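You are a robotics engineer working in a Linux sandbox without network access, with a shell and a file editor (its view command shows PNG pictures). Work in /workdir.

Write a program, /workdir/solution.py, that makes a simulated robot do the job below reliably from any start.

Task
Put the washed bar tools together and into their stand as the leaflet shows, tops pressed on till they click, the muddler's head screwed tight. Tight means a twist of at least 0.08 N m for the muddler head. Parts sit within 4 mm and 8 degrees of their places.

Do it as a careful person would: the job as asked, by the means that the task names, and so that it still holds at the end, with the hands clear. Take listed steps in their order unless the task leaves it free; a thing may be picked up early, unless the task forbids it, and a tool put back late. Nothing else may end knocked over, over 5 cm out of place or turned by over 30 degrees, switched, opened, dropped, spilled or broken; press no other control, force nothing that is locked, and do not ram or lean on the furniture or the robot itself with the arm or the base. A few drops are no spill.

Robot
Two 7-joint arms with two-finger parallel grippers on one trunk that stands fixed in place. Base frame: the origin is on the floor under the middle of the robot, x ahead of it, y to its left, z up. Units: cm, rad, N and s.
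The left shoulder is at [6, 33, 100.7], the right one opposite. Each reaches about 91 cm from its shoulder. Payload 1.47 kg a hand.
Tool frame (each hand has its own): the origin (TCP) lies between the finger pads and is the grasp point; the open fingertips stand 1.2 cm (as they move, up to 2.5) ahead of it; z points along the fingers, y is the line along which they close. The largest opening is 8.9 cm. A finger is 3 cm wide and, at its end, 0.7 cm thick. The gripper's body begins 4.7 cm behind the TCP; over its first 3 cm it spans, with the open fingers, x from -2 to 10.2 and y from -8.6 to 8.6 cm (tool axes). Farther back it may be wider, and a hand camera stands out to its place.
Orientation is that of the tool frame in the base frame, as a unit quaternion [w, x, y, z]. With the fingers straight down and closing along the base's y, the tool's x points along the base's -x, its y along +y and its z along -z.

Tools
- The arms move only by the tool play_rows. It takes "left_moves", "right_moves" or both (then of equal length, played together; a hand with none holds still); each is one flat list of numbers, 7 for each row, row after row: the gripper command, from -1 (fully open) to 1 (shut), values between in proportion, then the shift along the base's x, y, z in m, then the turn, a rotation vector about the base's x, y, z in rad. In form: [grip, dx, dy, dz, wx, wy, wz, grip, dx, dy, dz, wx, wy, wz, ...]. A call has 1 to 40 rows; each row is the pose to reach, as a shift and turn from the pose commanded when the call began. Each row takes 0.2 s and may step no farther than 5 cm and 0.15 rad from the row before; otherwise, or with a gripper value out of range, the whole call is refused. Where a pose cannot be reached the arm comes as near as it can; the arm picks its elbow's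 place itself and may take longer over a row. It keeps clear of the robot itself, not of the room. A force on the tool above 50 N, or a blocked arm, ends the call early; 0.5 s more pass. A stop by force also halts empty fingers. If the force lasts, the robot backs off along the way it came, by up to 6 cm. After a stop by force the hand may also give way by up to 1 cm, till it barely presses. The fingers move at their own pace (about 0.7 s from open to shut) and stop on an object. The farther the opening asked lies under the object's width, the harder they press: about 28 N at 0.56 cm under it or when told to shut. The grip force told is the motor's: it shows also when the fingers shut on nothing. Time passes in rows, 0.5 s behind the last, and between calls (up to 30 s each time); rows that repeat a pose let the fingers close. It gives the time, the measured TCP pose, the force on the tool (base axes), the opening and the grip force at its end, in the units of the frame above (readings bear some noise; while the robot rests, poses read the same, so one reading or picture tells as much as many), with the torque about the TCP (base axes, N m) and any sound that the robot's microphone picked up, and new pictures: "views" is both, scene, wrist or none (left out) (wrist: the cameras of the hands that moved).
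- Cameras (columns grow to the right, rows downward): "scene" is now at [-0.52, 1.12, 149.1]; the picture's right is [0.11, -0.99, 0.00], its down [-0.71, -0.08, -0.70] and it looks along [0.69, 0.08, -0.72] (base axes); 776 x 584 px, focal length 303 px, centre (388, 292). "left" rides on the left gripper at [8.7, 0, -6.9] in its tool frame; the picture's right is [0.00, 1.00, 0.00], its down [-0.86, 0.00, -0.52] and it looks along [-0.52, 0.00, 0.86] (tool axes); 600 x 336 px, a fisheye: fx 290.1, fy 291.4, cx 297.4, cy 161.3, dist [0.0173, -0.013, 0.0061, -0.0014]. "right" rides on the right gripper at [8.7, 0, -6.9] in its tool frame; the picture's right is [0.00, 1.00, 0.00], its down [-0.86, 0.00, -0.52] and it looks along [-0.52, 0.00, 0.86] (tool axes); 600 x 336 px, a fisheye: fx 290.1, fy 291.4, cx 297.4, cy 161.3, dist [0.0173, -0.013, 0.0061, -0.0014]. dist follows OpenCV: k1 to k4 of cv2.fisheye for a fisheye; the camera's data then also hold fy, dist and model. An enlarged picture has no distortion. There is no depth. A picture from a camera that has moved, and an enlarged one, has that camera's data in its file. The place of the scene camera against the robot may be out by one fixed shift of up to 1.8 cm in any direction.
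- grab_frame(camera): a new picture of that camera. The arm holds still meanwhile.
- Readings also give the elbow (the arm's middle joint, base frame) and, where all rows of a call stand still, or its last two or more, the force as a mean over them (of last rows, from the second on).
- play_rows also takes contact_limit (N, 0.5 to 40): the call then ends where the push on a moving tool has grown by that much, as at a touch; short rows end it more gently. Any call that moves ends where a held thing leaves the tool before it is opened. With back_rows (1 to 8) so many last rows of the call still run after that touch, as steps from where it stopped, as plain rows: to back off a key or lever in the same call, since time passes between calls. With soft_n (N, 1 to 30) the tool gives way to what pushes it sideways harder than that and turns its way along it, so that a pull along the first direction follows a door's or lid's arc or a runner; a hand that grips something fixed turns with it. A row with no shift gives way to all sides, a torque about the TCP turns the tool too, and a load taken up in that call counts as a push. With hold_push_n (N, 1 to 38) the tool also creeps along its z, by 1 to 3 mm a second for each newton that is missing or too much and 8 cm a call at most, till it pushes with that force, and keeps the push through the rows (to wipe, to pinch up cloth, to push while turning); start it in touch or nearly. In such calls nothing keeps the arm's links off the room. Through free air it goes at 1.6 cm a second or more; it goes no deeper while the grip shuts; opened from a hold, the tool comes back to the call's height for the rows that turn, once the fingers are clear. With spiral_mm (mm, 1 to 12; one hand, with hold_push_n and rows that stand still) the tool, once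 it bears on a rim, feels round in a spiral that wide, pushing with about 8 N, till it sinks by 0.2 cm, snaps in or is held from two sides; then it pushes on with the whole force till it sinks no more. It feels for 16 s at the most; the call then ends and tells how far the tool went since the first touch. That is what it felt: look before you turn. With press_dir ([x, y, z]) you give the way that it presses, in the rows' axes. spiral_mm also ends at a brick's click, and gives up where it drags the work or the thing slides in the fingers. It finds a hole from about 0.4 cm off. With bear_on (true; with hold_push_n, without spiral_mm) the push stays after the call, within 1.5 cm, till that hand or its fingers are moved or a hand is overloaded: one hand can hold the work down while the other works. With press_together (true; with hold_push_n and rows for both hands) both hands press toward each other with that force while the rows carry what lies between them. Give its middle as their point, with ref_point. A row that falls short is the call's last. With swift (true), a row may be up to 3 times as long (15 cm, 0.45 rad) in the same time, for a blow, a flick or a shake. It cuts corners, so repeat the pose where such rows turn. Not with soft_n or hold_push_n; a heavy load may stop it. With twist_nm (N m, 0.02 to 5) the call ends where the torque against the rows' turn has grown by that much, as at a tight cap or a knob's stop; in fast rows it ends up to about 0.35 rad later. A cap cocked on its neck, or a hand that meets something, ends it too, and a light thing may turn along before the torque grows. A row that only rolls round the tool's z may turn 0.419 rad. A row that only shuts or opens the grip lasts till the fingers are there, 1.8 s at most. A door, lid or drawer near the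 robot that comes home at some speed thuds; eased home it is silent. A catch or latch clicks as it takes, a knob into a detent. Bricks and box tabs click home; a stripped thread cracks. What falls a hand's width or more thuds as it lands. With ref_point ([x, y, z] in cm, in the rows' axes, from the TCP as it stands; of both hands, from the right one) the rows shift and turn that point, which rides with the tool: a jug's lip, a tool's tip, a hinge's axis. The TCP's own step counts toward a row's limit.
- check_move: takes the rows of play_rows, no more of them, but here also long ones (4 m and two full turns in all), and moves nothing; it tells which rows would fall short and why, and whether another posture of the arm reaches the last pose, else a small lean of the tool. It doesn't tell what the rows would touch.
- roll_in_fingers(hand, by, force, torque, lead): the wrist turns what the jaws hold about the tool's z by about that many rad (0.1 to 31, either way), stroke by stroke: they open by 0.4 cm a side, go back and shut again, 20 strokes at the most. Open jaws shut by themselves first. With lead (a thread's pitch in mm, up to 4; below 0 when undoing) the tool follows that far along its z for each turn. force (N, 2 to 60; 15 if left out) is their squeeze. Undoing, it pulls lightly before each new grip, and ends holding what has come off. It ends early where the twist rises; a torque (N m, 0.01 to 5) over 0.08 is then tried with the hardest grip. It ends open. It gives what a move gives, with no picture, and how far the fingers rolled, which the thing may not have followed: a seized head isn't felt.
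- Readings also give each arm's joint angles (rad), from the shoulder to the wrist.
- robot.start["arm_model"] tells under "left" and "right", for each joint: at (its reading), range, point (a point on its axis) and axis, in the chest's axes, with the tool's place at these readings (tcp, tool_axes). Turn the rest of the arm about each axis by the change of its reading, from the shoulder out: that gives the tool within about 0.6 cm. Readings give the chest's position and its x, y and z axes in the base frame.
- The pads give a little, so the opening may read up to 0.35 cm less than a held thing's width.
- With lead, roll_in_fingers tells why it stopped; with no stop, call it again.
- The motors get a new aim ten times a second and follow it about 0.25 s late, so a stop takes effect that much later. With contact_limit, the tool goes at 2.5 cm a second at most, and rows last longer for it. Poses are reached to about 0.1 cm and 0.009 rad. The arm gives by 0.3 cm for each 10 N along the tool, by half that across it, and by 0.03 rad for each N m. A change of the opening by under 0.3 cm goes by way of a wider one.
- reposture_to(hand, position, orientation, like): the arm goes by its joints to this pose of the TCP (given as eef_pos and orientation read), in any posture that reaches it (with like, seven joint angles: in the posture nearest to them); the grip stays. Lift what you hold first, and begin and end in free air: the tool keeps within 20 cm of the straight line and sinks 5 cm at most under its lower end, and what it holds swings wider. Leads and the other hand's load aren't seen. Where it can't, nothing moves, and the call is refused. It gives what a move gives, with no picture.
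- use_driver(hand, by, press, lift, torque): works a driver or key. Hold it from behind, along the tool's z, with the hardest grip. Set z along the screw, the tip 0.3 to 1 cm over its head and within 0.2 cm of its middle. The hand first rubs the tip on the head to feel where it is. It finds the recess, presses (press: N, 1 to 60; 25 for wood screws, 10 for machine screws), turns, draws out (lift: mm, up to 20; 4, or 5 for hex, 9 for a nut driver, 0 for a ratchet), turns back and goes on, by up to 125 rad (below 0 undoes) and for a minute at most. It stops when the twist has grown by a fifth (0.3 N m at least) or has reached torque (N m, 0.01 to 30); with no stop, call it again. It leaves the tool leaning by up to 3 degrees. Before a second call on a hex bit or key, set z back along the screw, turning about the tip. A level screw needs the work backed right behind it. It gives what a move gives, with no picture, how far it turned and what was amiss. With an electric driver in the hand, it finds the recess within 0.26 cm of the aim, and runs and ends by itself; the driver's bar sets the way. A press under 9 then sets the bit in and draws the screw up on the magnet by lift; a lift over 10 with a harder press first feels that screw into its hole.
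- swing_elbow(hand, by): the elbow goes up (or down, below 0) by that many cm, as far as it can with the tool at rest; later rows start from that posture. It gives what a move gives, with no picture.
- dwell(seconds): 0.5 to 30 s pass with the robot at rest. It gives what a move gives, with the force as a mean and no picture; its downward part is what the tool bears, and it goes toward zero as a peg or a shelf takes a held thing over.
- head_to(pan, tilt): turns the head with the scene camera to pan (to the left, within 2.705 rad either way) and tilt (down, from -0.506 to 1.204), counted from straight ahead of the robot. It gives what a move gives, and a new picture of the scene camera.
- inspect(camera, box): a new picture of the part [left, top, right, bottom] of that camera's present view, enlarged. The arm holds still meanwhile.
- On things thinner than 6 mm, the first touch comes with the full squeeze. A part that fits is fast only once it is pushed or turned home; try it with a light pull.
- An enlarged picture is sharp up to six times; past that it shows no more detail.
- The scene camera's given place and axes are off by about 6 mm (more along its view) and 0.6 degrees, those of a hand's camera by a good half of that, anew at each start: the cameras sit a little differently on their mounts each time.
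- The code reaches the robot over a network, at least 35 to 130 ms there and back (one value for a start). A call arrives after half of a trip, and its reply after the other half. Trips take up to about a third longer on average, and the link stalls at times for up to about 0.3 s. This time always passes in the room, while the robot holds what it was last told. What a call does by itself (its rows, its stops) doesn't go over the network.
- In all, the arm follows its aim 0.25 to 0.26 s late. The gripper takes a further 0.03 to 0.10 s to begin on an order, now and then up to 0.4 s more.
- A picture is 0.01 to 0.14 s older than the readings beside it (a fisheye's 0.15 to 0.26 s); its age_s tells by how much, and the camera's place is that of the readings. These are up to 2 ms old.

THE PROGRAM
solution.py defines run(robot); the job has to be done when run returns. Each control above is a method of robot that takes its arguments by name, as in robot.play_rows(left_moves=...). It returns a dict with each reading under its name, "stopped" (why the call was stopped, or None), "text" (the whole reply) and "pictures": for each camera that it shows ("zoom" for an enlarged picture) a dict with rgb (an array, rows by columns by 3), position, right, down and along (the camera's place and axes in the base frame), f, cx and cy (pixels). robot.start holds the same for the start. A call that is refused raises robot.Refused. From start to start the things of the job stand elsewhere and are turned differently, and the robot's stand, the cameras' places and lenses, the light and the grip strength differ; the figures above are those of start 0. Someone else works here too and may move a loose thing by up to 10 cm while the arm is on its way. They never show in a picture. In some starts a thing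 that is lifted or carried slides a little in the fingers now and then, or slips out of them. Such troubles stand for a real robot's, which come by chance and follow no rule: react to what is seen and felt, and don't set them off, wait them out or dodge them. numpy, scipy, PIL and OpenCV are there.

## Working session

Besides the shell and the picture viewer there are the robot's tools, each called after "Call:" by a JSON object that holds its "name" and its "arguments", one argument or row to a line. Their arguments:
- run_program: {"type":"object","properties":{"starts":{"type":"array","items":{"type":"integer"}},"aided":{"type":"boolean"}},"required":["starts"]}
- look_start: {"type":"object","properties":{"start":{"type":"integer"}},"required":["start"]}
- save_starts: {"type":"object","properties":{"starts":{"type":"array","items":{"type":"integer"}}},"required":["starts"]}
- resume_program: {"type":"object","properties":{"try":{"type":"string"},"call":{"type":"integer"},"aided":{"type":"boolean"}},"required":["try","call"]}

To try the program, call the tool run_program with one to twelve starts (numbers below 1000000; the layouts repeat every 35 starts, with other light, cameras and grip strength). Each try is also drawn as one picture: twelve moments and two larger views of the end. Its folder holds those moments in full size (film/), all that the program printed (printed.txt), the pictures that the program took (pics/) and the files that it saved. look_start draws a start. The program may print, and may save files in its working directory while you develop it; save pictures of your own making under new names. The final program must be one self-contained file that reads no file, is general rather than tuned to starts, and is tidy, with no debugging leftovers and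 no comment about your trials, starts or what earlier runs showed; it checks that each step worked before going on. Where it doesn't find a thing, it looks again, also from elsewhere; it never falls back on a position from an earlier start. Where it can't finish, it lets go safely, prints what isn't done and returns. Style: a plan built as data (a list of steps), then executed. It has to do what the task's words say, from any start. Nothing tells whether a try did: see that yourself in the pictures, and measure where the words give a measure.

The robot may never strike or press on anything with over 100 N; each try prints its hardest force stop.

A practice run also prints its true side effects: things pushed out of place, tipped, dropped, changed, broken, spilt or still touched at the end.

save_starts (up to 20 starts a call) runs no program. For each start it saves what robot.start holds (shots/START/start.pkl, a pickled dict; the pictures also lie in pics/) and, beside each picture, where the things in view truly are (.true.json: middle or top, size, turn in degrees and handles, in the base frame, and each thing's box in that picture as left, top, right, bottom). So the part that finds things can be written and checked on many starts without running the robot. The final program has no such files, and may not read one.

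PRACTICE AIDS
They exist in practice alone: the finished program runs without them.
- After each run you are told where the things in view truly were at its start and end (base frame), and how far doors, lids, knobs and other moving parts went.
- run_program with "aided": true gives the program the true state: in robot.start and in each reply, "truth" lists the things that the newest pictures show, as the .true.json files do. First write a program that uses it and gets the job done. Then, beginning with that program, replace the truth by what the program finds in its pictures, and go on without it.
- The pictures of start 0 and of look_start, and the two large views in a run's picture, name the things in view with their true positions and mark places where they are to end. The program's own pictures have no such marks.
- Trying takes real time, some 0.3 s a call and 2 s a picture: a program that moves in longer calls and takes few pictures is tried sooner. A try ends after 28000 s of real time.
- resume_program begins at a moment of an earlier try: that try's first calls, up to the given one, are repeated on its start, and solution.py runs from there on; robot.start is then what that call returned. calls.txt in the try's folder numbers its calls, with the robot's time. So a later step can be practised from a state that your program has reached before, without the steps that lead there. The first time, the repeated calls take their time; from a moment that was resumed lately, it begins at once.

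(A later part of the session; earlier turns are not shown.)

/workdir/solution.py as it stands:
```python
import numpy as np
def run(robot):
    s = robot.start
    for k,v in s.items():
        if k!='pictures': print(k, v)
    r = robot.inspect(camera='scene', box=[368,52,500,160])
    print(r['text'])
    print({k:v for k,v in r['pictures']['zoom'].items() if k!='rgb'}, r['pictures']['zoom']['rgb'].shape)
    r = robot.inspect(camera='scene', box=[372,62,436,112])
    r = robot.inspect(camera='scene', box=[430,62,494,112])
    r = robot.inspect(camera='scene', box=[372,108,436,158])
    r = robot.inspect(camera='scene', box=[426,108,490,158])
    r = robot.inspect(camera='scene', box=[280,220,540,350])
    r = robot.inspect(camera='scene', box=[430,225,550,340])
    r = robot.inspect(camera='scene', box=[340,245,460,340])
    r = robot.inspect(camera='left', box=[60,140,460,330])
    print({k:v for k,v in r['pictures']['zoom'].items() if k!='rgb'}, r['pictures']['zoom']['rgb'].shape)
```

View /tmp/a.png

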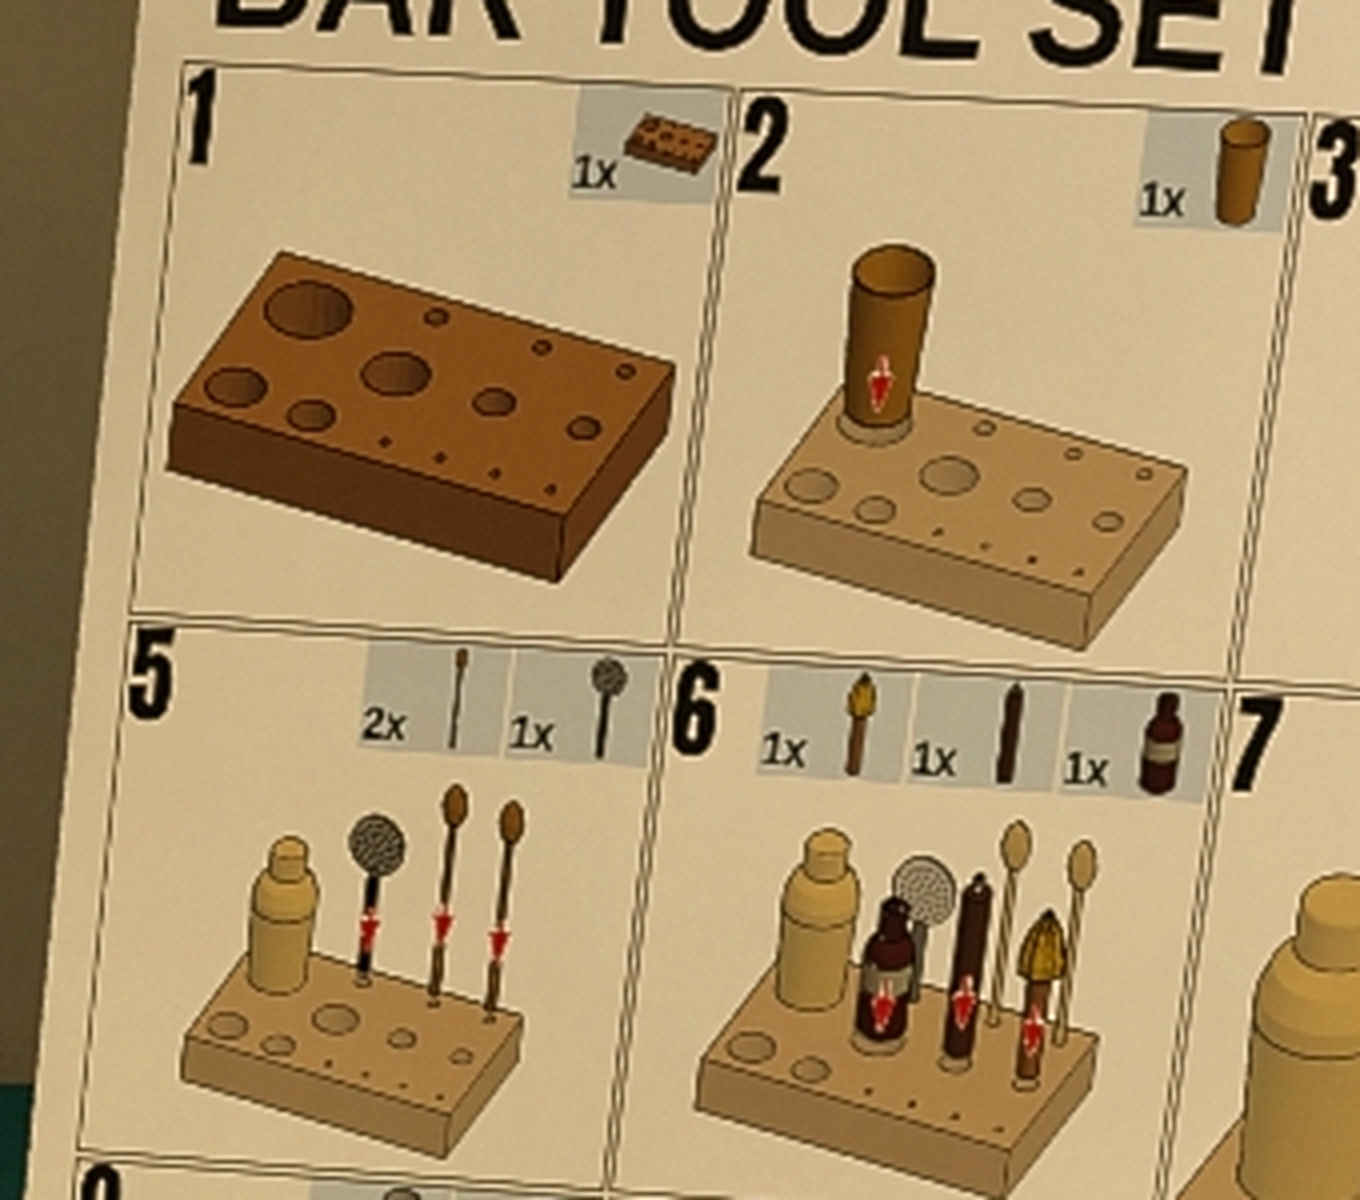

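View /tmp/b.png

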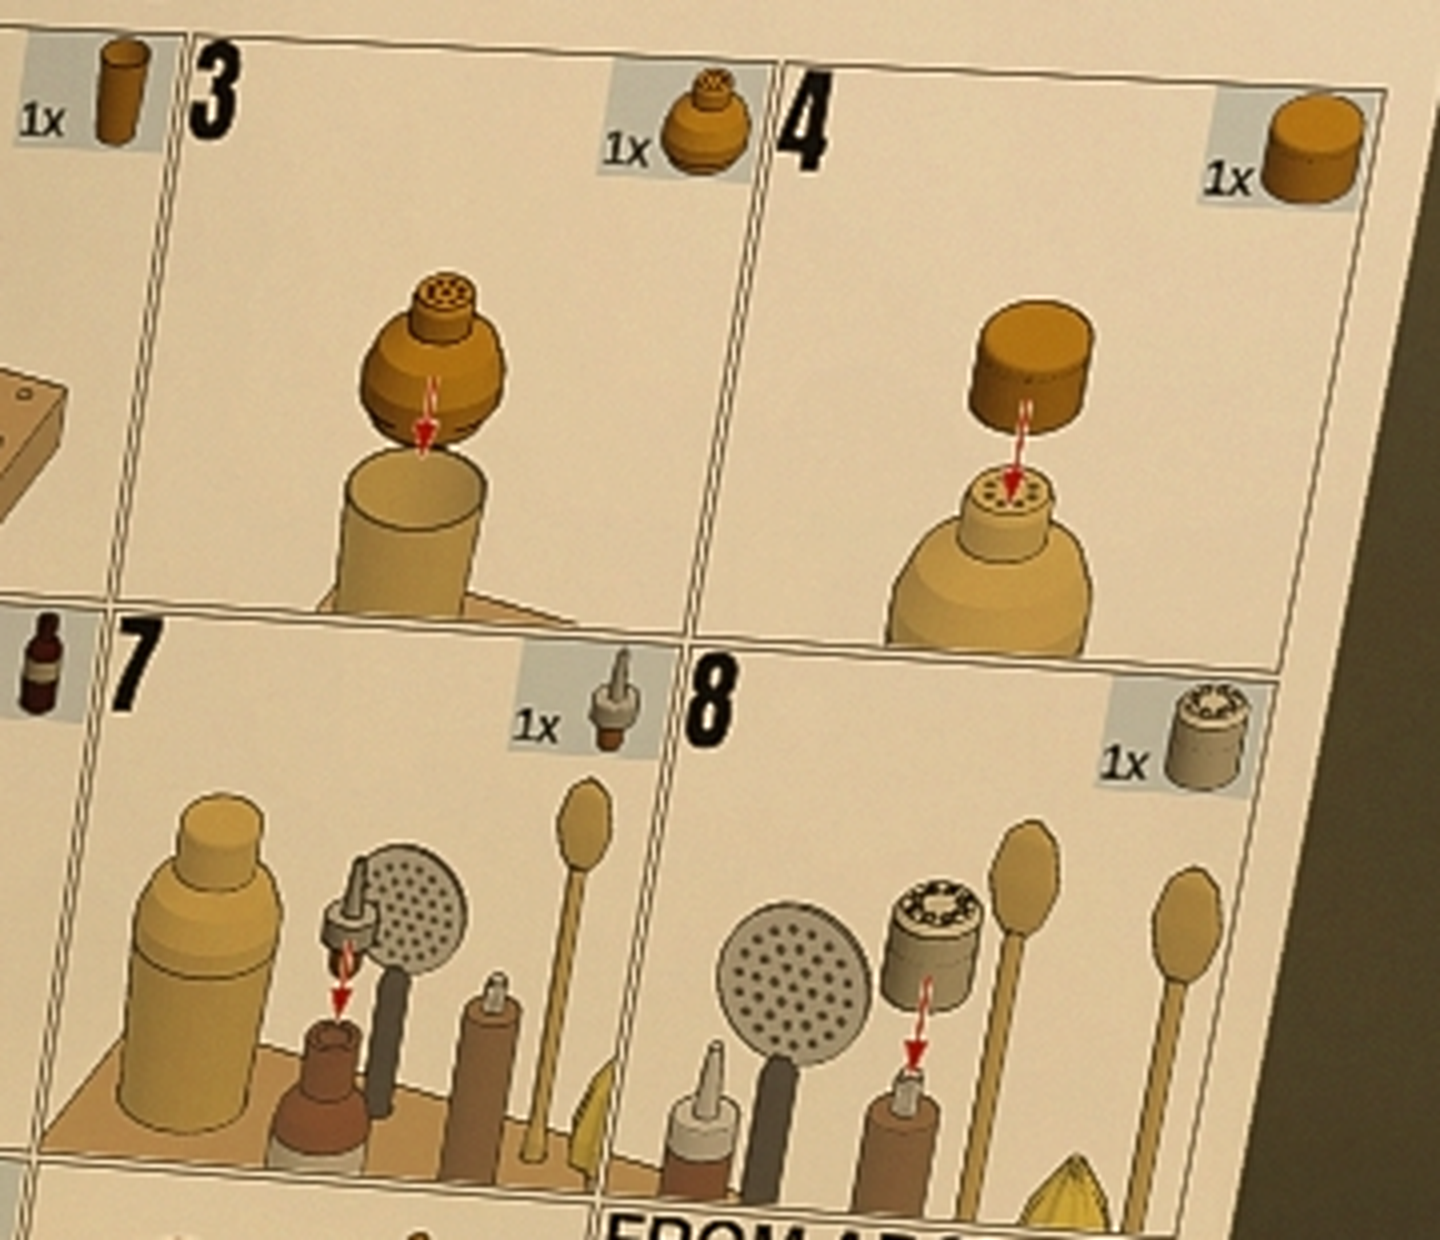

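View /tmp/d.png

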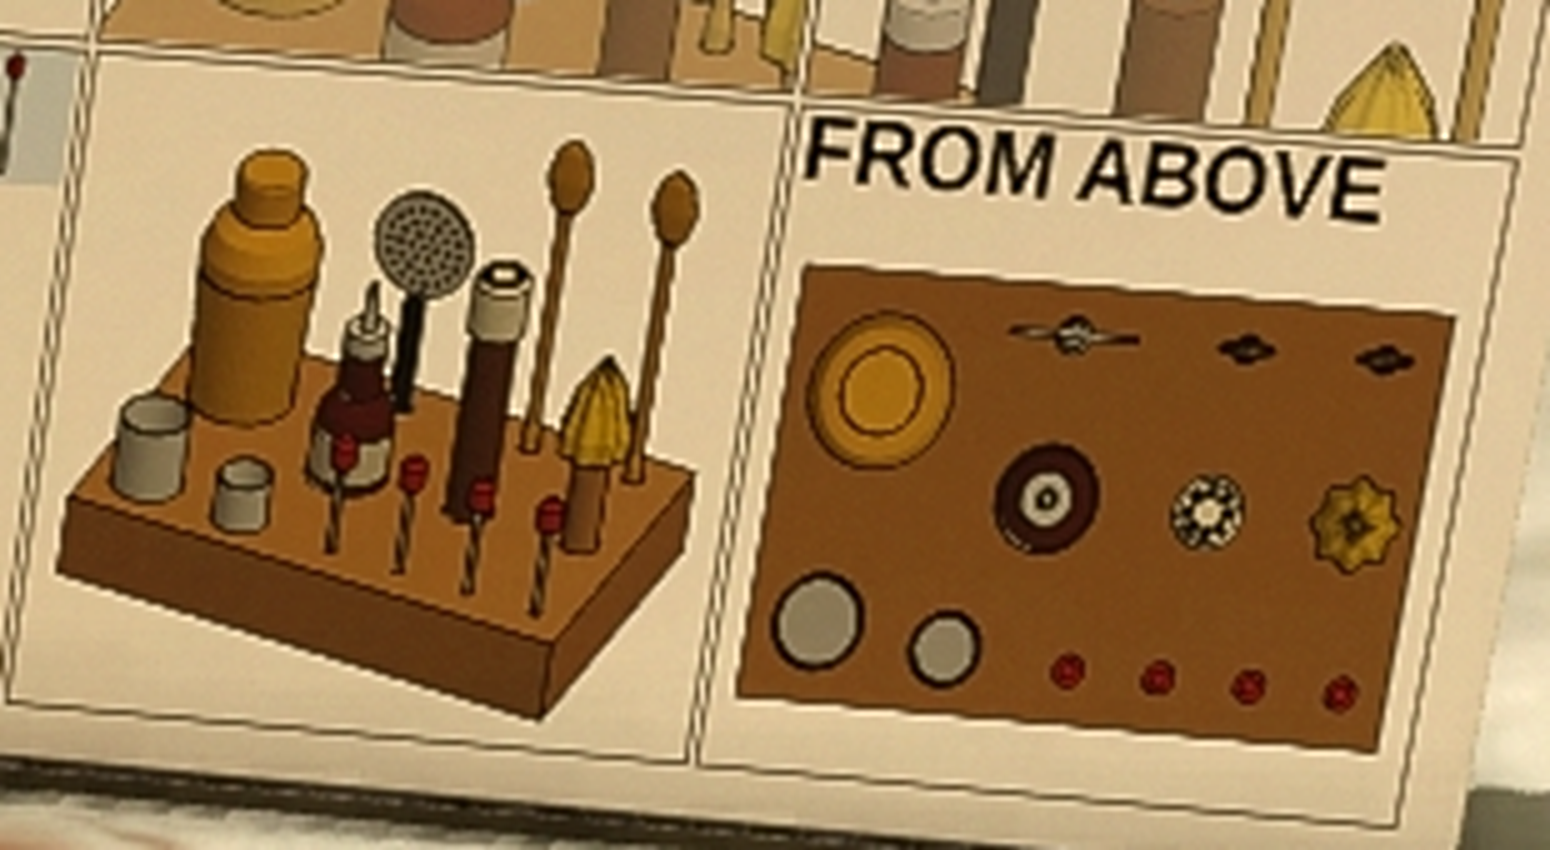

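```bash
cd /workdir; python3 -c "
import json,pickle
import numpy as np
for s in range(20):
    d={}
    st=pickle.load(open(f'shots/{s}/start.pkl','rb'))
    allt={}
    for c in ['scene','left','right']:
        for t in json.load(open(f'shots/{s}/pics/000_{c}.true.json'))['things']:
            allt[(t['name'],tuple(t['centre']))]=t
    print('---',s, st['left_eef_pos'], st['right_eef_pos'], st['chest position'], st['head pan, tilt'], st['chest axes'][0])
    if s<4:
      for t in allt.values():
        print('  ',t['name'],t['centre'],t['size'],t['yaw'],t['tilt'],t['foot_top_z'])
    else: print(len(allt), {t['name'][-10:]:(t['size'][0],t['size'][2]) for t in allt.values()}, min(t['foot_top_z'][0] for t in allt.values()))
" | cut -c1-520
python3 -c "
from PIL import Image
W=Image.new('RGB',(4*480,5*300))
for s in range(20):
    im=Image.open(f'/workdir/shots/{s}/pics/000_scene.png').crop((148,40,628,340+60)).resize((480,300))
    W.paste(im,((s%4)*480,(s//4)*300))
W.save('/tmp/a.png')
"
```

```text
--- 0 [36.77, 13.55, 111.77] [40.23, -22.88, 109.83] [0.0, 0.0, 100.7] [0.115, 0.798] [1.0, -0.0002, 0.0]
   brass shaker body [74.8, 28.6, 84.9] [5.7, 5.6, 9.8] -86.0 0 [80.0, 89.8]
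   bitters bottle [57.2, 33.4, 84.8] [3.8, 3.8, 9.6] -75.0 0 [80.0, 89.6]
   wooden muddler handle [54.1, 17.4, 86.9] [2.2, 2.2, 13.8] -72.0 0 [80.0, 93.8]
   large thimble measure [55.3, 1.9, 83.3] [3.4, 3.4, 6.6] 49.0 0 [80.0, 86.6]
   small thimble measure [57.1, 9.2, 82.7] [2.6, 2.6, 5.4] 44.0 0 [80.0, 85.4]
   brass stirrer [70.5, -18.2, 89.9] [2.2, 0.8, 18.7] -98.0 0 [80.6, 99.3]
   brass stirrer [69.6, -25.2, 89.9] [2.2, 0.8, 18.7] -98.0 0 [80.6, 99.3]
   cocktail pick [65.1, -17.6, 85.1] [1.2, 1.2, 9.0] -98.0 2 [80.6, 89.6]
   cocktail pick [59.7, -16.8, 85.1] [1.2, 1.2, 9.0] -98.0 2 [80.6, 89.6]
   cocktail pick [64.1, -24.5, 85.1] [1.2, 1.2, 9.0] -98.0 2 [80.6, 89.6]
   cocktail pick [58.8, -23.8, 85.1] [1.2, 1.2, 9.0] -98.0 2 [80.6, 89.6]
   julep strainer [76.0, -22.5, 87.6] [5.0, 1.2, 14.0] -98.0 0 [80.6, 94.6]
   lemon reamer [53.3, -5.9, 86.3] [3.4, 3.4, 12.6] -1.0 0 [80.0, 92.6]
   brass strainer top [66.2, 27.8, 82.5] [5.7, 5.7, 5.1] 175.0 0 [80.0, 85.1]
   brass shaker cap [55.3, 22.9, 81.0] [3.2, 3.2, 2.1] 91.0 0 [80.0, 82.1]
   muddler head [58.6, -8.3, 81.3] [2.7, 2.7, 2.7] 62.0 0 [80.0, 82.7]
--- 1 [42.16, 19.07, 107.09] [41.78, -19.91, 106.18] [-0.01, -0.01, 100.69] [0.023, 0.902] [1.0, -0.0002, 0.0]
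   brass shaker body [69.1, 34.4, 84.9] [5.7, 5.6, 9.8] 173.0 0 [80.0, 89.8]
   bitters bottle [49.5, 30.7, 84.8] [3.8, 3.8, 9.6] 89.0 0 [80.0, 89.6]
   wooden muddler handle [65.3, 22.2, 86.9] [2.2, 2.2, 13.8] -55.0 0 [80.0, 93.8]
   large thimble measure [44.3, 1.1, 83.3] [3.4, 3.4, 6.6] 146.0 0 [80.0, 86.6]
   small thimble measure [67.8, -28.0, 82.7] [2.6, 2.6, 5.4] -16.0 0 [80.0, 85.4]
   brass stirrer [60.5, -14.0, 89.9] [2.2, 0.8, 18.7] -92.0 0 [80.6, 99.3]
   brass stirrer [60.2, -21.0, 89.9] [2.2, 0.8, 18.7] -92.0 0 [80.6, 99.3]
   cocktail pick [55.0, -13.8, 85.1] [1.2, 1.2, 9.0] -92.0 2 [80.6, 89.6]
   cocktail pick [49.6, -13.6, 85.1] [1.2, 1.2, 9.0] -92.0 2 [80.6, 89.6]
   cocktail pick [54.7, -20.8, 85.1] [1.2, 1.2, 9.0] -92.0 2 [80.6, 89.6]
   cocktail pick [49.3, -20.6, 85.1] [1.2, 1.2, 9.0] -92.0 2 [80.6, 89.6]
   julep strainer [66.3, -17.7, 87.6] [5.0, 1.2, 14.0] -92.0 0 [80.6, 94.6]
   lemon reamer [49.4, -28.0, 86.3] [3.4, 3.4, 12.6] -127.0 0 [80.0, 92.6]
   brass strainer top [58.5, 30.3, 82.5] [5.7, 5.7, 5.1] -130.0 0 [80.0, 85.1]
   brass shaker cap [46.5, 13.2, 81.0] [3.2, 3.2, 2.1] 132.0 0 [80.0, 82.1]
   muddler head [53.7, 38.7, 81.3] [2.7, 2.7, 2.7] -145.0 0 [80.0, 82.7]
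--- 2 [40.73, 21.96, 107.83] [35.48, -16.54, 114.42] [-0.01, -0.02, 100.7] [0.089, 0.796] [1.0, 0.0, 0.0]
   brass shaker body [73.4, 35.6, 84.9] [5.7, 5.6, 9.8] -123.0 0 [80.0, 89.8]
   bitters bottle [82.1, 39.9, 84.8] [3.8, 3.8, 9.6] 151.0 0 [80.0, 89.6]
   wooden muddler handle [59.8, 23.3, 86.9] [2.2, 2.2, 13.8] -79.0 0 [80.0, 93.8]
   large thimble measure [66.3, 26.2, 83.3] [3.4, 3.4, 6.6] -35.0 0 [80.0, 86.6]
   small thimble measure [60.6, 29.3, 82.7] [2.6, 2.6, 5.4] 26.0 0 [80.0, 85.4]
   brass stirrer [66.6, -15.1, 89.9] [2.2, 0.8, 18.7] -93.0 0 [80.6, 99.3]
   brass stirrer [66.2, -22.1, 89.9] [2.2, 0.8, 18.7] -93.0 0 [80.6, 99.3]
   cocktail pick [61.1, -14.9, 85.1] [1.2, 1.2, 9.0] -93.0 2 [80.6, 89.6]
   cocktail pick [55.7, -14.6, 85.1] [1.2, 1.2, 9.0] -93.0 2 [80.6, 89.6]
   cocktail pick [60.8, -21.9, 85.1] [1.2, 1.2, 9.0] -93.0 2 [80.6, 89.6]
   cocktail pick [55.4, -21.6, 85.1] [1.2, 1.2, 9.0] -93.0 2 [80.6, 89.6]
   julep strainer [72.4, -18.9, 87.6] [5.0, 1.2, 14.0] -93.0 0 [80.6, 94.6]
   lemon reamer [61.2, -30.2, 86.3] [3.4, 3.4, 12.6] -103.0 0 [80.0, 92.6]
   brass strainer top [50.3, 39.2, 82.5] [5.7, 5.7, 5.1] -56.0 0 [80.0, 85.1]
   brass shaker cap [50.8, 16.9, 81.0] [3.2, 3.2, 2.1] -110.0 0 [80.0, 82.1]
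   muddler head [50.9, 10.3, 81.3] [2.7, 2.7, 2.7] -42.0 0 [80.0, 82.7]
--- 3 [38.79, 5.44, 107.66] [29.97, -65.09, 111.34] [0.0, -0.0, 100.7] [-0.239, 0.658] [1.0, -0.0002, 0.0]
   brass shaker body [61.2, 23.9, 84.9] [5.7, 5.6, 9.8] 145.0 0 [80.0, 89.8]
   bitters bottle [65.2, 13.3, 84.8] [3.8, 3.8, 9.6] -75.0 0 [80.0, 89.6]
   wooden muddler handle [54.8, 13.0, 86.9] [2.2, 2.2, 13.8] -105.0 0 [80.0, 93.8]
   large thimble measure [44.9, 11.8, 83.3] [3.4, 3.4, 6.6] 70.0 0 [80.0, 86.6]
   small thimble measure [49.8, -5.0, 82.7] [2.6, 2.6, 5.4] 102.0 0 [80.0, 85.4]
   brass stirrer [62.2, -24.0, 89.9] [2.2, 0.8, 18.7] -90.0 0 [80.6, 99.3]
   brass stirrer [62.2, -31.0, 89.9] [2.2, 0.8, 18.7] -90.0 0 [80.6, 99.3]
   cocktail pick [56.7, -24.1, 85.1] [1.2, 1.2, 9.0] -90.0 2 [80.6, 89.6]
   cocktail pick [51.3, -24.1, 85.1] [1.2, 1.2, 9.0] -90.0 2 [80.6, 89.6]
   cocktail pick [56.7, -31.1, 85.1] [1.2, 1.2, 9.0] -90.0 2 [80.6, 89.6]
   cocktail pick [51.3, -31.1, 85.1] [1.2, 1.2, 9.0] -90.0 2 [80.6, 89.6]
   julep strainer [68.2, -27.5, 87.6] [5.0, 1.2, 14.0] -90.0 0 [80.6, 94.6]
   lemon reamer [62.8, -40.2, 86.3] [3.4, 3.4, 12.6] -178.0 0 [80.0, 92.6]
   brass strainer top [49.7, 25.2, 82.5] [5.7, 5.7, 5.1] 167.0 0 [80.0, 85.1]
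   brass shaker cap [49.4, -16.6, 81.0] [3.2, 3.2, 2.1] 82.0 0 [80.0, 82.1]
   muddler head [47.9, 0.8, 81.3] [2.7, 2.7, 2.7] -107.0 0 [80.0, 82.7]
--- 4 [37.36, 11.72, 111.32] [41.5, -27.96, 114.09] [-0.0, 0.01, 100.7] [-0.04, 0.77] [1.0, -0.0002, 0.0]
16 {'haker body': (5.7, 9.8), 'ers bottle': (3.8, 9.6), 'ler handle': (2.2, 13.8), 'le measure': (2.6, 5.4), 'ss stirrer': (2.2, 18.7), 'ktail pick': (1.2, 9.0), 'p strainer': (5.0, 14.0), 'mon reamer': (3.4, 12.6), 'rainer top': (5.7, 5.1), 'shaker cap': (3.2, 2.1), 'ddler head': (2.7, 2.7)} 80.0
--- 5 [46.18, 65.41, 106.76] [35.11, -17.33, 112.35] [0.02, -0.01, 100.72] [0.044, 0.782] [1.0, 0.0, 0.0]
16 {'haker body': (5.7, 9.8), 'ers bottle': (3.8, 9.6), 'ler handle': (2.2, 13.8), 'le measure': (2.6, 5.4), 'ss stirrer': (2.2, 18.7), 'ktail pick': (1.2, 9.0), 'p strainer': (5.0, 14.0), 'mon reamer': (3.4, 12.6), 'rainer top': (5.7, 5.1), 'shaker cap': (3.2, 2.1), 'ddler head': (2.7, 2.7)} 80.0
--- 6 [37.47, 11.35, 116.46] [33.69, -19.96, 115.07] [-0.01, 0.0, 100.7] [-0.028, 0.806] [1.0, -0.0002, 0.0]
16 {'haker body': (5.7, 9.8), 'ers bottle': (3.8, 9.6), 'ler handle': (2.2, 13.8), 'le measure': (2.6, 5.4), 'ss stirrer': (2.2, 18.7), 'ktail pick': (1.2, 9.0), 'p strainer': (5.0, 14.0), 'mon reamer': (3.4, 12.6), 'rainer top': (5.7, 5.1), 'shaker cap': (3.2, 2.1), 'ddler head': (2.7, 2.7)} 80.0
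--- 7 [38.27, 8.3, 108.5] [27.71, -66.64, 107.68] [0.01, -0.0, 100.7] [-0.169, 0.888] [1.0, -0.0002, 0.0]
16 {'haker body': (5.7, 9.8), 'ers bottle': (3.8, 9.6), 'ler handle': (2.2, 13.8), 'le measure': (2.6, 5.4), 'ss stirrer': (2.2, 18.7), 'ktail pick': (1.2, 9.0), 'p strainer': (5.0, 14.0), 'mon reamer': (3.4, 12.6), 'rainer top': (5.7, 5.1), 'shaker cap': (3.2, 2.1), 'ddler head': (2.7, 2.7)} 80.0
--- 8 [34.59, 18.33, 116.05] [36.24, -59.25, 110.72] [0.01, 0.0, 100.69] [0.021, 0.86] [1.0, 0.0, 0.0]
16 {'haker body': (5.7, 9.8), 'ers bottle': (3.8, 9.6), 'ler handle': (2.2, 13.8), 'le measure': (2.6, 5.4), 'ss stirrer': (2.2, 18.7), 'ktail pick': (1.2, 9.0), 'p strainer': (5.0, 14.0), 'mon reamer': (3.4, 12.6), 'rainer top': (5.7, 5.1), 'shaker cap': (3.2, 2.1), 'ddler head': (2.7, 2.7)} 80.0
--- 9 [41.52, 20.44, 107.42] [43.32, -16.24, 106.52] [-0.01, 0.01, 100.7] [0.049, 0.808] [1.0, -0.0002, 0.0]
16 {'haker body': (5.7, 9.8), 'ers bottle': (3.8, 9.6), 'ler handle': (2.2, 13.8), 'le measure': (2.6, 5.4), 'ss stirrer': (2.2, 18.7), 'ktail pick': (1.2, 9.0), 'p strainer': (5.0, 14.0), 'mon reamer': (3.4, 12.6), 'rainer top': (5.7, 5.1), 'shaker cap': (3.2, 2.1), 'ddler head': (2.7, 2.7)} 80.0
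--- 10 [37.66, 10.81, 114.42] [42.32, -18.74, 107.1] [0.01, 0.01, 100.7] [-0.016, 0.766] [1.0, -0.0002, 0.0]
16 {'haker body': (5.7, 9.8), 'ers bottle': (3.8, 9.6), 'ler handle': (2.2, 13.8), 'le measure': (2.6, 5.4), 'ss stirrer': (2.2, 18.7), 'ktail pick': (1.2, 9.0), 'p strainer': (5.0, 14.0), 'mon reamer': (3.4, 12.6), 'rainer top': (5.7, 5.1), 'shaker cap': (3.2, 2.1), 'ddler head': (2.7, 2.7)} 80.0
--- 11 [34.02, 19.45, 116.05] [43.22, -16.52, 106.8] [-0.01, -0.01, 100.72] [0.065, 0.799] [1.0, 0.0, 0.0]
16 {'haker body': (5.7, 9.8), 'ers bottle': (3.8, 9.6), 'ler handle': (2.2, 13.8), 'le measure': (2.6, 5.4), 'ss stirrer': (2.2, 18.7), 'ktail pick': (1.2, 9.0), 'p strainer': (5.0, 14.0), 'mon reamer': (3.4, 12.6), 'rainer top': (5.7, 5.1), 'shaker cap': (3.2, 2.1), 'ddler head': (2.7, 2.7)} 80.0
--- 12 [34.23, 61.42, 112.41] [45.08, -66.71, 103.89] [0.01, -0.01, 100.72] [0.211, 0.88] [1.0, -0.0002, 0.0]
16 {'haker body': (5.7, 9.8), 'ers bottle': (3.8, 9.6), 'ler handle': (2.2, 13.8), 'le measure': (2.6, 5.4), 'ss stirrer': (2.2, 18.7), 'ktail pick': (1.2, 9.0), 'p strainer': (5.0, 14.0), 'mon reamer': (3.4, 12.6), 'rainer top': (5.7, 5.1), 'shaker cap': (3.2, 2.1), 'ddler head': (2.7, 2.7)} 80.0
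--- 13 [36.9, 13.06, 109.6] [30.71, -64.52, 114.53] [0.0, -0.02, 100.7] [0.077, 0.616] [1.0, -0.0002, 0.0]
16 {'haker body': (5.7, 9.8), 'ers bottle': (3.8, 9.6), 'ler handle': (2.2, 13.8), 'le measure': (2.6, 5.4), 'ss stirrer': (2.2, 18.7), 'ktail pick': (1.2, 9.0), 'p strainer': (5.0, 14.0), 'mon reamer': (3.4, 12.6), 'rainer top': (5.7, 5.1), 'shaker cap': (3.2, 2.1), 'ddler head': (2.7, 2.7)} 80.0
--- 14 [37.4, 11.6, 115.58] [35.01, -60.61, 113.42] [0.0, 0.01, 100.71] [0.122, 0.778] [1.0, -0.0002, 0.0]
16 {'haker body': (5.7, 9.8), 'ers bottle': (3.8, 9.6), 'ler handle': (2.2, 13.8), 'le measure': (2.6, 5.4), 'ss stirrer': (2.2, 18.7), 'ktail pick': (1.2, 9.0), 'p strainer': (5.0, 14.0), 'mon reamer': (3.4, 12.6), 'rainer top': (5.7, 5.1), 'shaker cap': (3.2, 2.1), 'ddler head': (2.7, 2.7)} 80.0
--- 15 [36.65, 13.82, 113.61] [36.43, -14.38, 112.38] [0.0, 0.01, 100.7] [0.072, 0.866] [1.0, -0.0002, 0.0]
16 {'haker body': (5.7, 9.8), 'ers bottle': (3.8, 9.6), 'ler handle': (2.2, 13.8), 'le measure': (2.6, 5.4), 'ss stirrer': (2.2, 18.7), 'ktail pick': (1.2, 9.0), 'p strainer': (5.0, 14.0), 'mon reamer': (3.4, 12.6), 'rainer top': (5.7, 5.1), 'shaker cap': (3.2, 2.1), 'ddler head': (2.7, 2.7)} 80.0
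--- 16 [36.49, 14.2, 108.79] [43.21, -16.57, 106.7] [-0.02, 0.0, 100.71] [-0.033, 0.833] [1.0, -0.0002, 0.0]
16 {'haker body': (5.7, 9.8), 'ers bottle': (3.8, 9.6), 'ler handle': (2.2, 13.8), 'le measure': (2.6, 5.4), 'ss stirrer': (2.2, 18.7), 'ktail pick': (1.2, 9.0), 'p strainer': (5.0, 14.0), 'mon reamer': (3.4, 12.6), 'rainer top': (5.7, 5.1), 'shaker cap': (3.2, 2.1), 'ddler head': (2.7, 2.7)} 80.0
--- 17 [46.23, 2.01, 106.53] [45.04, -36.38, 107.2] [-0.0, 0.01, 100.69] [-0.14, 0.85] [1.0, 0.0, 0.0]
16 {'haker body': (5.7, 9.8), 'ers bottle': (3.8, 9.6), 'ler handle': (2.2, 13.8), 'le measure': (2.6, 5.4), 'ss stirrer': (2.2, 18.7), 'ktail pick': (1.2, 9.0), 'p strainer': (5.0, 14.0), 'mon reamer': (3.4, 12.6), 'rainer top': (5.7, 5.1), 'shaker cap': (3.2, 2.1), 'ddler head': (2.7, 2.7)} 80.0
--- 18 [45.74, 6.96, 114.84] [45.59, -34.51, 106.59] [0.01, 0.01, 100.68] [-0.079, 0.798] [1.0, 0.0, 0.0]
16 {'haker body': (5.7, 9.8), 'ers bottle': (3.8, 9.6), 'ler handle': (2.2, 13.8), 'le measure': (2.6, 5.4), 'ss stirrer': (2.2, 18.7), 'ktail pick': (1.2, 9.0), 'p strainer': (5.0, 14.0), 'mon reamer': (3.4, 12.6), 'rainer top': (5.7, 5.1), 'shaker cap': (3.2, 2.1), 'ddler head': (2.7, 2.7)} 80.0
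--- 19 [37.41, 11.51, 116.6] [35.75, -16.02, 116.62] [0.01, 0.01, 100.71] [0.052, 0.785] [1.0, -0.0002, 0.0]
16 {'haker body': (5.7, 9.8), 'ers bottle': (3.8, 9.6), 'ler handle': (2.2, 13.8), 'le measure': (2.6, 5.4), 'ss stirrer': (2.2, 18.7), 'ktail pick': (1.2, 9.0), 'p strainer': (5.0, 14.0), 'mon reamer': (3.4, 12.6), 'rainer top': (5.7, 5.1), 'shaker cap': (3.2, 2.1), 'ddler head': (2.7, 2.7)} 80.0
```

View /tmp/a.png

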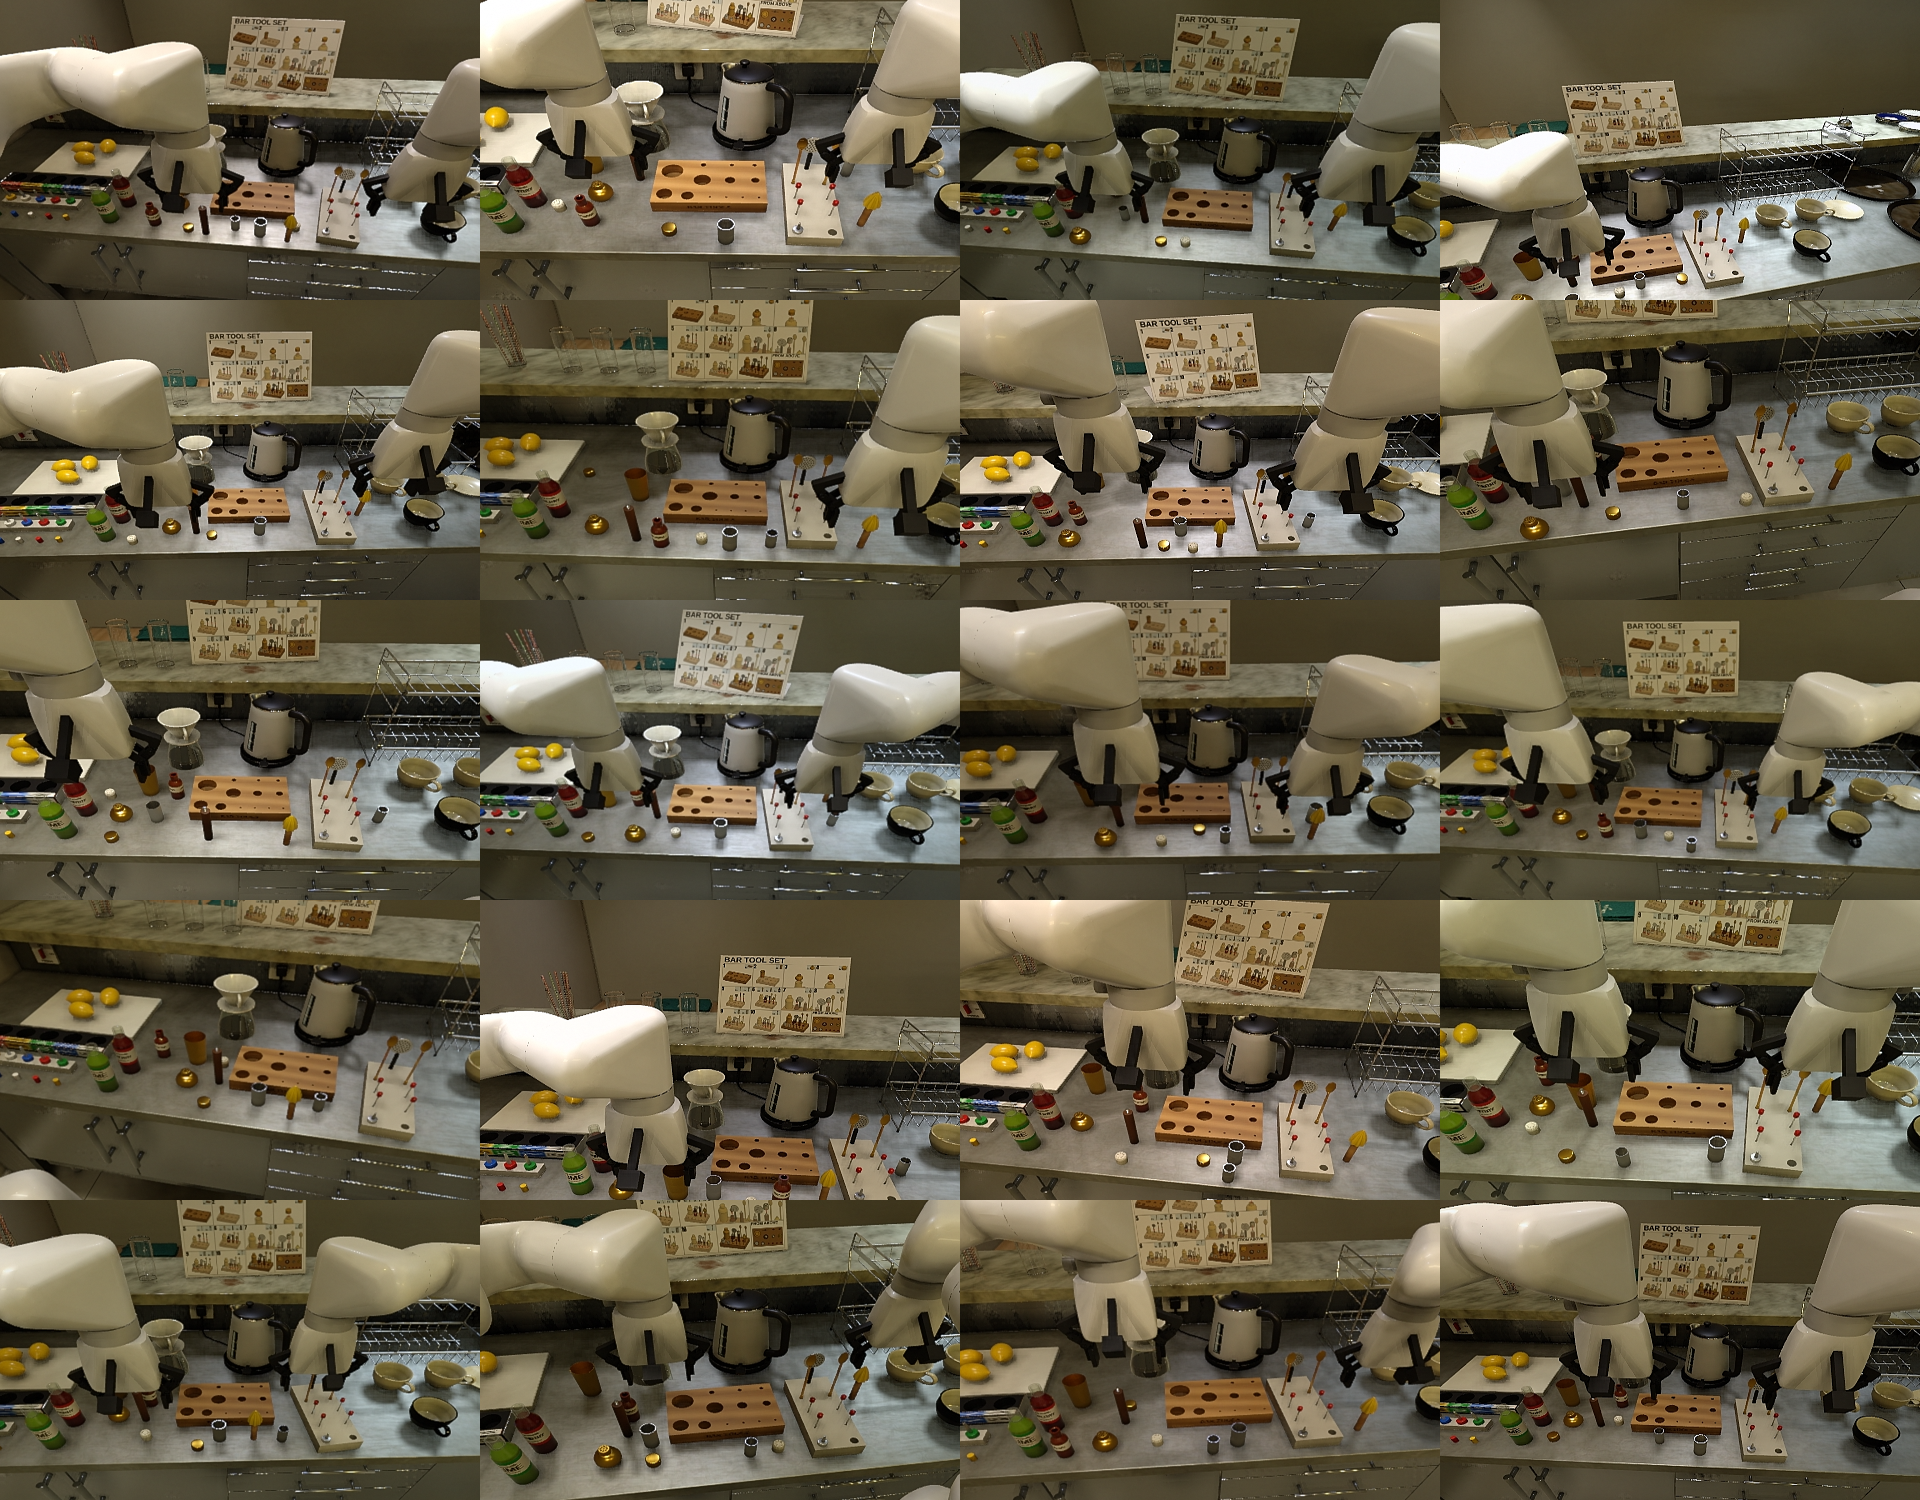

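```bash
mkdir -p /workdir/dev; cd /workdir; cat > dev/base.py <<'EOF'
import numpy as np, pickle, time, cv2
from scipy.spatial.transform import Rotation as Rot
def q2R(q): return Rot.from_quat([q[1],q[2],q[3],q[0]]).as_matrix()
def R2q(R):
    x,y,z,w=Rot.from_matrix(R).as_quat(); return [w,x,y,z]
DOWN=np.diag([-1.,1,-1])
def Rz(a): return Rot.from_euler('z',a,degrees=True).as_matrix()
def Ry(a): return Rot.from_euler('y',a,degrees=True).as_matrix()
def Rx(a): return Rot.from_euler('x',a,degrees=True).as_matrix()
def ori(yaw=0,pitch=0,roll=0):
    # pitch>0: fingers point forward (away from the camera side)
    return Rz(yaw)@Ry(-pitch)@Rx(roll)@DOWN
class B:
    def __init__(s,robot):
        s.r=robot; s.last=robot.start; s.grip={'left':-1,'right':-1}; s.log=[]; s.t0=time.time()
    def pose(s,h): return np.array(s.last[h+'_eef_pos']),q2R(s.last[h+'_orientation'])
    def call(s,name,**k):
        r=getattr(s.r,name)(**k)
        if 'left_eef_pos' in r: s.last=r
        return r
    def rows(s,h,p,R,grip,step=3.,rstep=.12,hold=0):
        p0,R0=s.pose(h)
        d=np.array(p,float)-p0 if p is not None else np.zeros(3)
        w=Rot.from_matrix(R@R0.T).as_rotvec() if R is not None else np.zeros(3)
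        n=int(max(1,np.ceil(np.linalg.norm(d)/step),np.ceil(np.linalg.norm(w)/rstep)))
        n=min(n,40-hold)
        out=[]
        for i in list(range(1,n+1))+[n]*hold: out+= [grip]+list(d*i/n/100)+list(w*i/n)
        return [float(x) for x in out]
    def move(s,h,p=None,R=None,grip=None,step=3.,rstep=.12,hold=0,show=True,**k):
        if grip is not None: s.grip[h]=grip
        r=s.call('play_rows',**{h+'_moves':s.rows(h,p,R,s.grip[h],step,rstep,hold)},**k)
        if show: s.show(h,p,R)
        return r
    def show(s,h,p=None,R=None):
        r=s.last; pp,RR=s.pose(h)
        e='' if p is None else f' err {np.round(pp-p,2)}'
        if R is not None: e+=f' rot {np.round(np.degrees(Rot.from_matrix(RR@R.T).as_rotvec()),2)}'
        print(f"t={r['t']} {h} {pp}{e} F {r[h+'_wrist_force']} T {r[h+'_torque']} gap {r[h+'_finger_gap']} gf {r[h+'_grip_force']} stop {r['stopped']}")
    def snap(s,cam,box=None,tag=''):
        r=s.r.grab_frame(camera=cam) if box is None else s.r.inspect(camera=cam,box=[int(x) for x in box])
        pic=list(r['pictures'].values())[0]
        s.log.append(dict(tag=tag,cam=cam,box=box,pic=pic,state={k:v for k,v in s.last.items() if k not in('pictures','text','arm_model')},truth=r.get('truth')))
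        return pic
    def save(s): pickle.dump(s.log,open('log.pkl','wb'))
EOF
cat > dev/e1.py <<'EOF'
def run(robot):
    b=B(robot)
    r=b.move('left',[40,45,115],ori(0)); print(r['text']); print(r.keys())
    b.move('right',[40,-45,115],ori(0))
    r=b.call('head_to',pan=0.05,tilt=0.8); print(r['text'][:300]); print({k:v for k,v in r['pictures']['scene'].items() if k!='rgb'})
    b.snap('scene')
    b.snap('scene',[330,240,459,337],'stand')
    b.snap('scene',[215,240,344,337],'left')
    b.snap('scene',[430,225,590,345],'rack')
    for i,(p,R) in enumerate([([60,5,106],ori(0)),([68,5,106],ori(0,-25)),([55,5,104],ori(0,20)),([64,-4,106],ori(50,0)),([64,14,106],ori(-50,0))]):
        b.move('left',p,R); b.move('left',p,R)
        print(b.last['left_joint angles'],b.last['left_elbow'])
        b.snap('left',None,f'w{i}')
        b.snap('left',[150,20,450,320],f'wz{i}')
    b.save()
EOF
cat dev/base.py dev/e1.py > solution.py
```

```text
(no output)
```

Call:
{"name": "run_program", "arguments": {
  "starts": [0],
  "aided": true
}}

```text
start 0: the program ran to its end; ended at 25 s after 27 calls; force stops 0; side effects: none; picture: runs/003_start0/film.png
truly, at the start (base frame, cm): brass shaker body middle [74.8, 28.6, 84.9], turned -86.0 degrees; bitters bottle middle [57.2, 33.4, 84.8], turned -75.0 degrees; wooden muddler handle middle [54.1, 17.4, 86.9], turned -72.0 degrees; large thimble measure middle [55.3, 1.9, 83.3], turned 49.0 degrees; small thimble measure middle [57.1, 9.2, 82.7], turned 44.0 degrees; brass stirrer middle [70.5, -18.2, 89.9], turned -98.0 degrees; brass stirrer middle [69.6, -25.2, 89.9], turned -98.0 degrees; cocktail pick middle [65.1, -17.6, 85.1], turned -98.0 degrees; cocktail pick middle [59.7, -16.8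, 85.1], turned -98.0 degrees; cocktail pick middle [64.1, -24.5, 85.1], turned -98.0 degrees; cocktail pick middle [58.8, -23.8, 85.1], turned -98.0 degrees; julep strainer middle [76.0, -22.5, 87.6], turned -98.0 degrees; lemon reamer middle [53.3, -5.9, 86.3], turned -1.0 degrees; brass strainer top middle [66.2, 27.8, 82.5], turned 175.0 degrees; brass shaker cap middle [55.3, 22.9, 81.0], turned 91.0 degrees; muddler head middle [58.6, -8.3, 81.3], turned 62.0 degrees
truly, at the end (base frame, cm): brass shaker body middle [74.8, 28.6, 84.9], turned -86.0 degrees; bitters bottle middle [57.2, 33.4, 84.8], turned -75.0 degrees; wooden muddler handle middle [54.1, 17.4, 86.9], turned -72.0 degrees; large thimble measure middle [55.3, 1.9, 83.3], turned 49.0 degrees; small thimble measure middle [57.1, 9.2, 82.7], turned 44.0 degrees; brass stirrer middle [70.5, -18.2, 89.9], turned -98.0 degrees; brass stirrer middle [69.6, -25.2, 89.9], turned -98.0 degrees; cocktail pick middle [65.1, -17.6, 85.1], turned -98.0 degrees; cocktail pick middle [59.7, -16.8, 85.1], turned -98.0 degrees; cocktail pick middle [64.1, -24.5, 85.1], turned -98.0 degrees; cocktail pick middle [58.8, -23.8, 85.1], turned -98.0 degrees; julep strainer middle [76.0, -22.5, 87.6], turned -98.0 degrees; lemon reamer middle [53.3, -5.9, 86.3], turned -1.0 degrees; brass strainer top middle [66.2, 27.8, 82.5], turned 175.0 degrees; brass shaker cap middle [55.3, 22.9, 81.0], turned 91.0 degrees; muddler head middle [58.6, -8.3, 81.3], turned 62.0 degrees
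.03 -0.05] rot [0.11 0.   0.  ] F [0.5, 0.2, -0.4] T [0.01, -0.01, 0.02] gap 8.88 gf 0.0 stop None
t: 6.1
left_eef_pos: [40.03, 44.97, 114.93]
left_orientation: [0.0, 0.0, 1.0, 0.0]
left_wrist_force: [0.3, 0.6, 0.7]
left_torque: [0.01, -0.01, -0.01]
left_finger_gap: 8.89
left_grip_force: 0.0
left_joint angles: [0.848, -0.609, -0.777, 1.848, -0.419, 1.738, -3.046]
left_elbow: [-0.3, 45.79, 126.82]
{'position': array([ -0.49,   0.49, 149.06]), 'right': array([ 0.0499, -0.9988,  0.    ]), 'down': array([-0.717 , -0.0359, -0.6961]), 'along': array([ 0.6953,  0.0348, -0.7179]), 'f': 303.3, 'cx': 388.0, 'cy': 292.0, 'age_s': 0.032}
t=10.4 left [ 59.95   5.12 106.2 ] err [-0.05  0.12  0.2 ] rot [0.11 0.   0.  ] F [0.7, -0.2, -0.1] T [-0.02, 0.04, 0.03] gap 8.89 gf 0.1 stop None
t=11.2 left [ 59.91   4.92 105.9 ] err [-0.09 -0.08 -0.1 ] rot [0. 0. 0.] F [0.2, -0.1, -0.7] T [0.0, 0.0, 0.01] gap 8.89 gf 0.1 stop None
[0.915, 0.593, -0.726, 1.084, 0.38, 1.588, -2.854] [20.89, 19.31, 122.86]
t=12.6 left [ 61.78   4.87 105.85] err [-6.22 -0.13 -0.15] rot [ -0.25 -18.93  -0.06] F [-0.2, 0.2, 0.1] T [0.07, -0.03, -0.04] gap 8.89 gf 0.0 stop None
t=13.4 left [ 61.78   4.88 105.82] err [-6.22 -0.12 -0.18] rot [ -0.14 -18.81  -0.09] F [-0.1, 0.3, 0.0] T [0.02, -0.04, 0.0] gap 8.89 gf 0.1 stop None
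[0.567, 0.935, -0.581, 0.393, 0.522, 1.967, -2.784] [29.69, 21.52, 114.38]
t=15.1 left [ 55.01   5.13 104.12] err [0.01 0.13 0.12] rot [-0.13  0.08  0.09] F [-1.1, -0.1, 0.9] T [-0.01, -0.01, -0.02] gap 8.89 gf 0.0 stop None
t=15.9 left [ 55.     4.92 103.91] err [ 0.   -0.08 -0.09] rot [ 0.34 -0.28  0.06] F [0.2, -0.1, -0.4] T [0.03, -0.01, 0.01] gap 8.89 gf 0.1 stop None
[1.576, 0.126, -1.037, 1.859, -0.103, 0.92, -2.532] [10.54, 26.52, 129.38]
t=18.1 left [ 62.3   -2.43 105.58] err [-1.7   1.57 -0.42] rot [ 1.65 -3.53 -9.14] F [0.4, -0.1, -0.1] T [0.02, 0.03, 0.01] gap 8.89 gf 0.1 stop None
t=18.9 left [ 62.32  -2.32 105.61] err [-1.68  1.68 -0.39] rot [ 1.5  -3.48 -8.63] F [-0.3, 0.0, 0.8] T [-0.01, -0.01, 0.01] gap 8.89 gf 0.0 stop None
[0.737, 0.965, -0.744, 0.412, 0.571, 1.806, -1.981] [27.86, 18.04, 114.39]
t=23.2 left [ 63.8   12.51 105.76] err [-0.2  -1.49 -0.24] rot [ 0.01 -0.26  7.29] F [0.0, 0.2, 0.4] T [0.01, -0.01, 0.0] gap 8.89 gf 0.0 stop None
t=24.8 left [ 63.76  12.72 105.78] err [-0.24 -1.28 -0.22] rot [ 0.01 -0.26  6.82] F [0.8, -0.1, 0.1] T [-0.01, 0.0, -0.02] gap 8.89 gf 0.0 stop None
[-0.232, 1.251, 2.037, 0.984, -1.545, 2.126, -3.06] [33.45, 34.8, 112.05]
```

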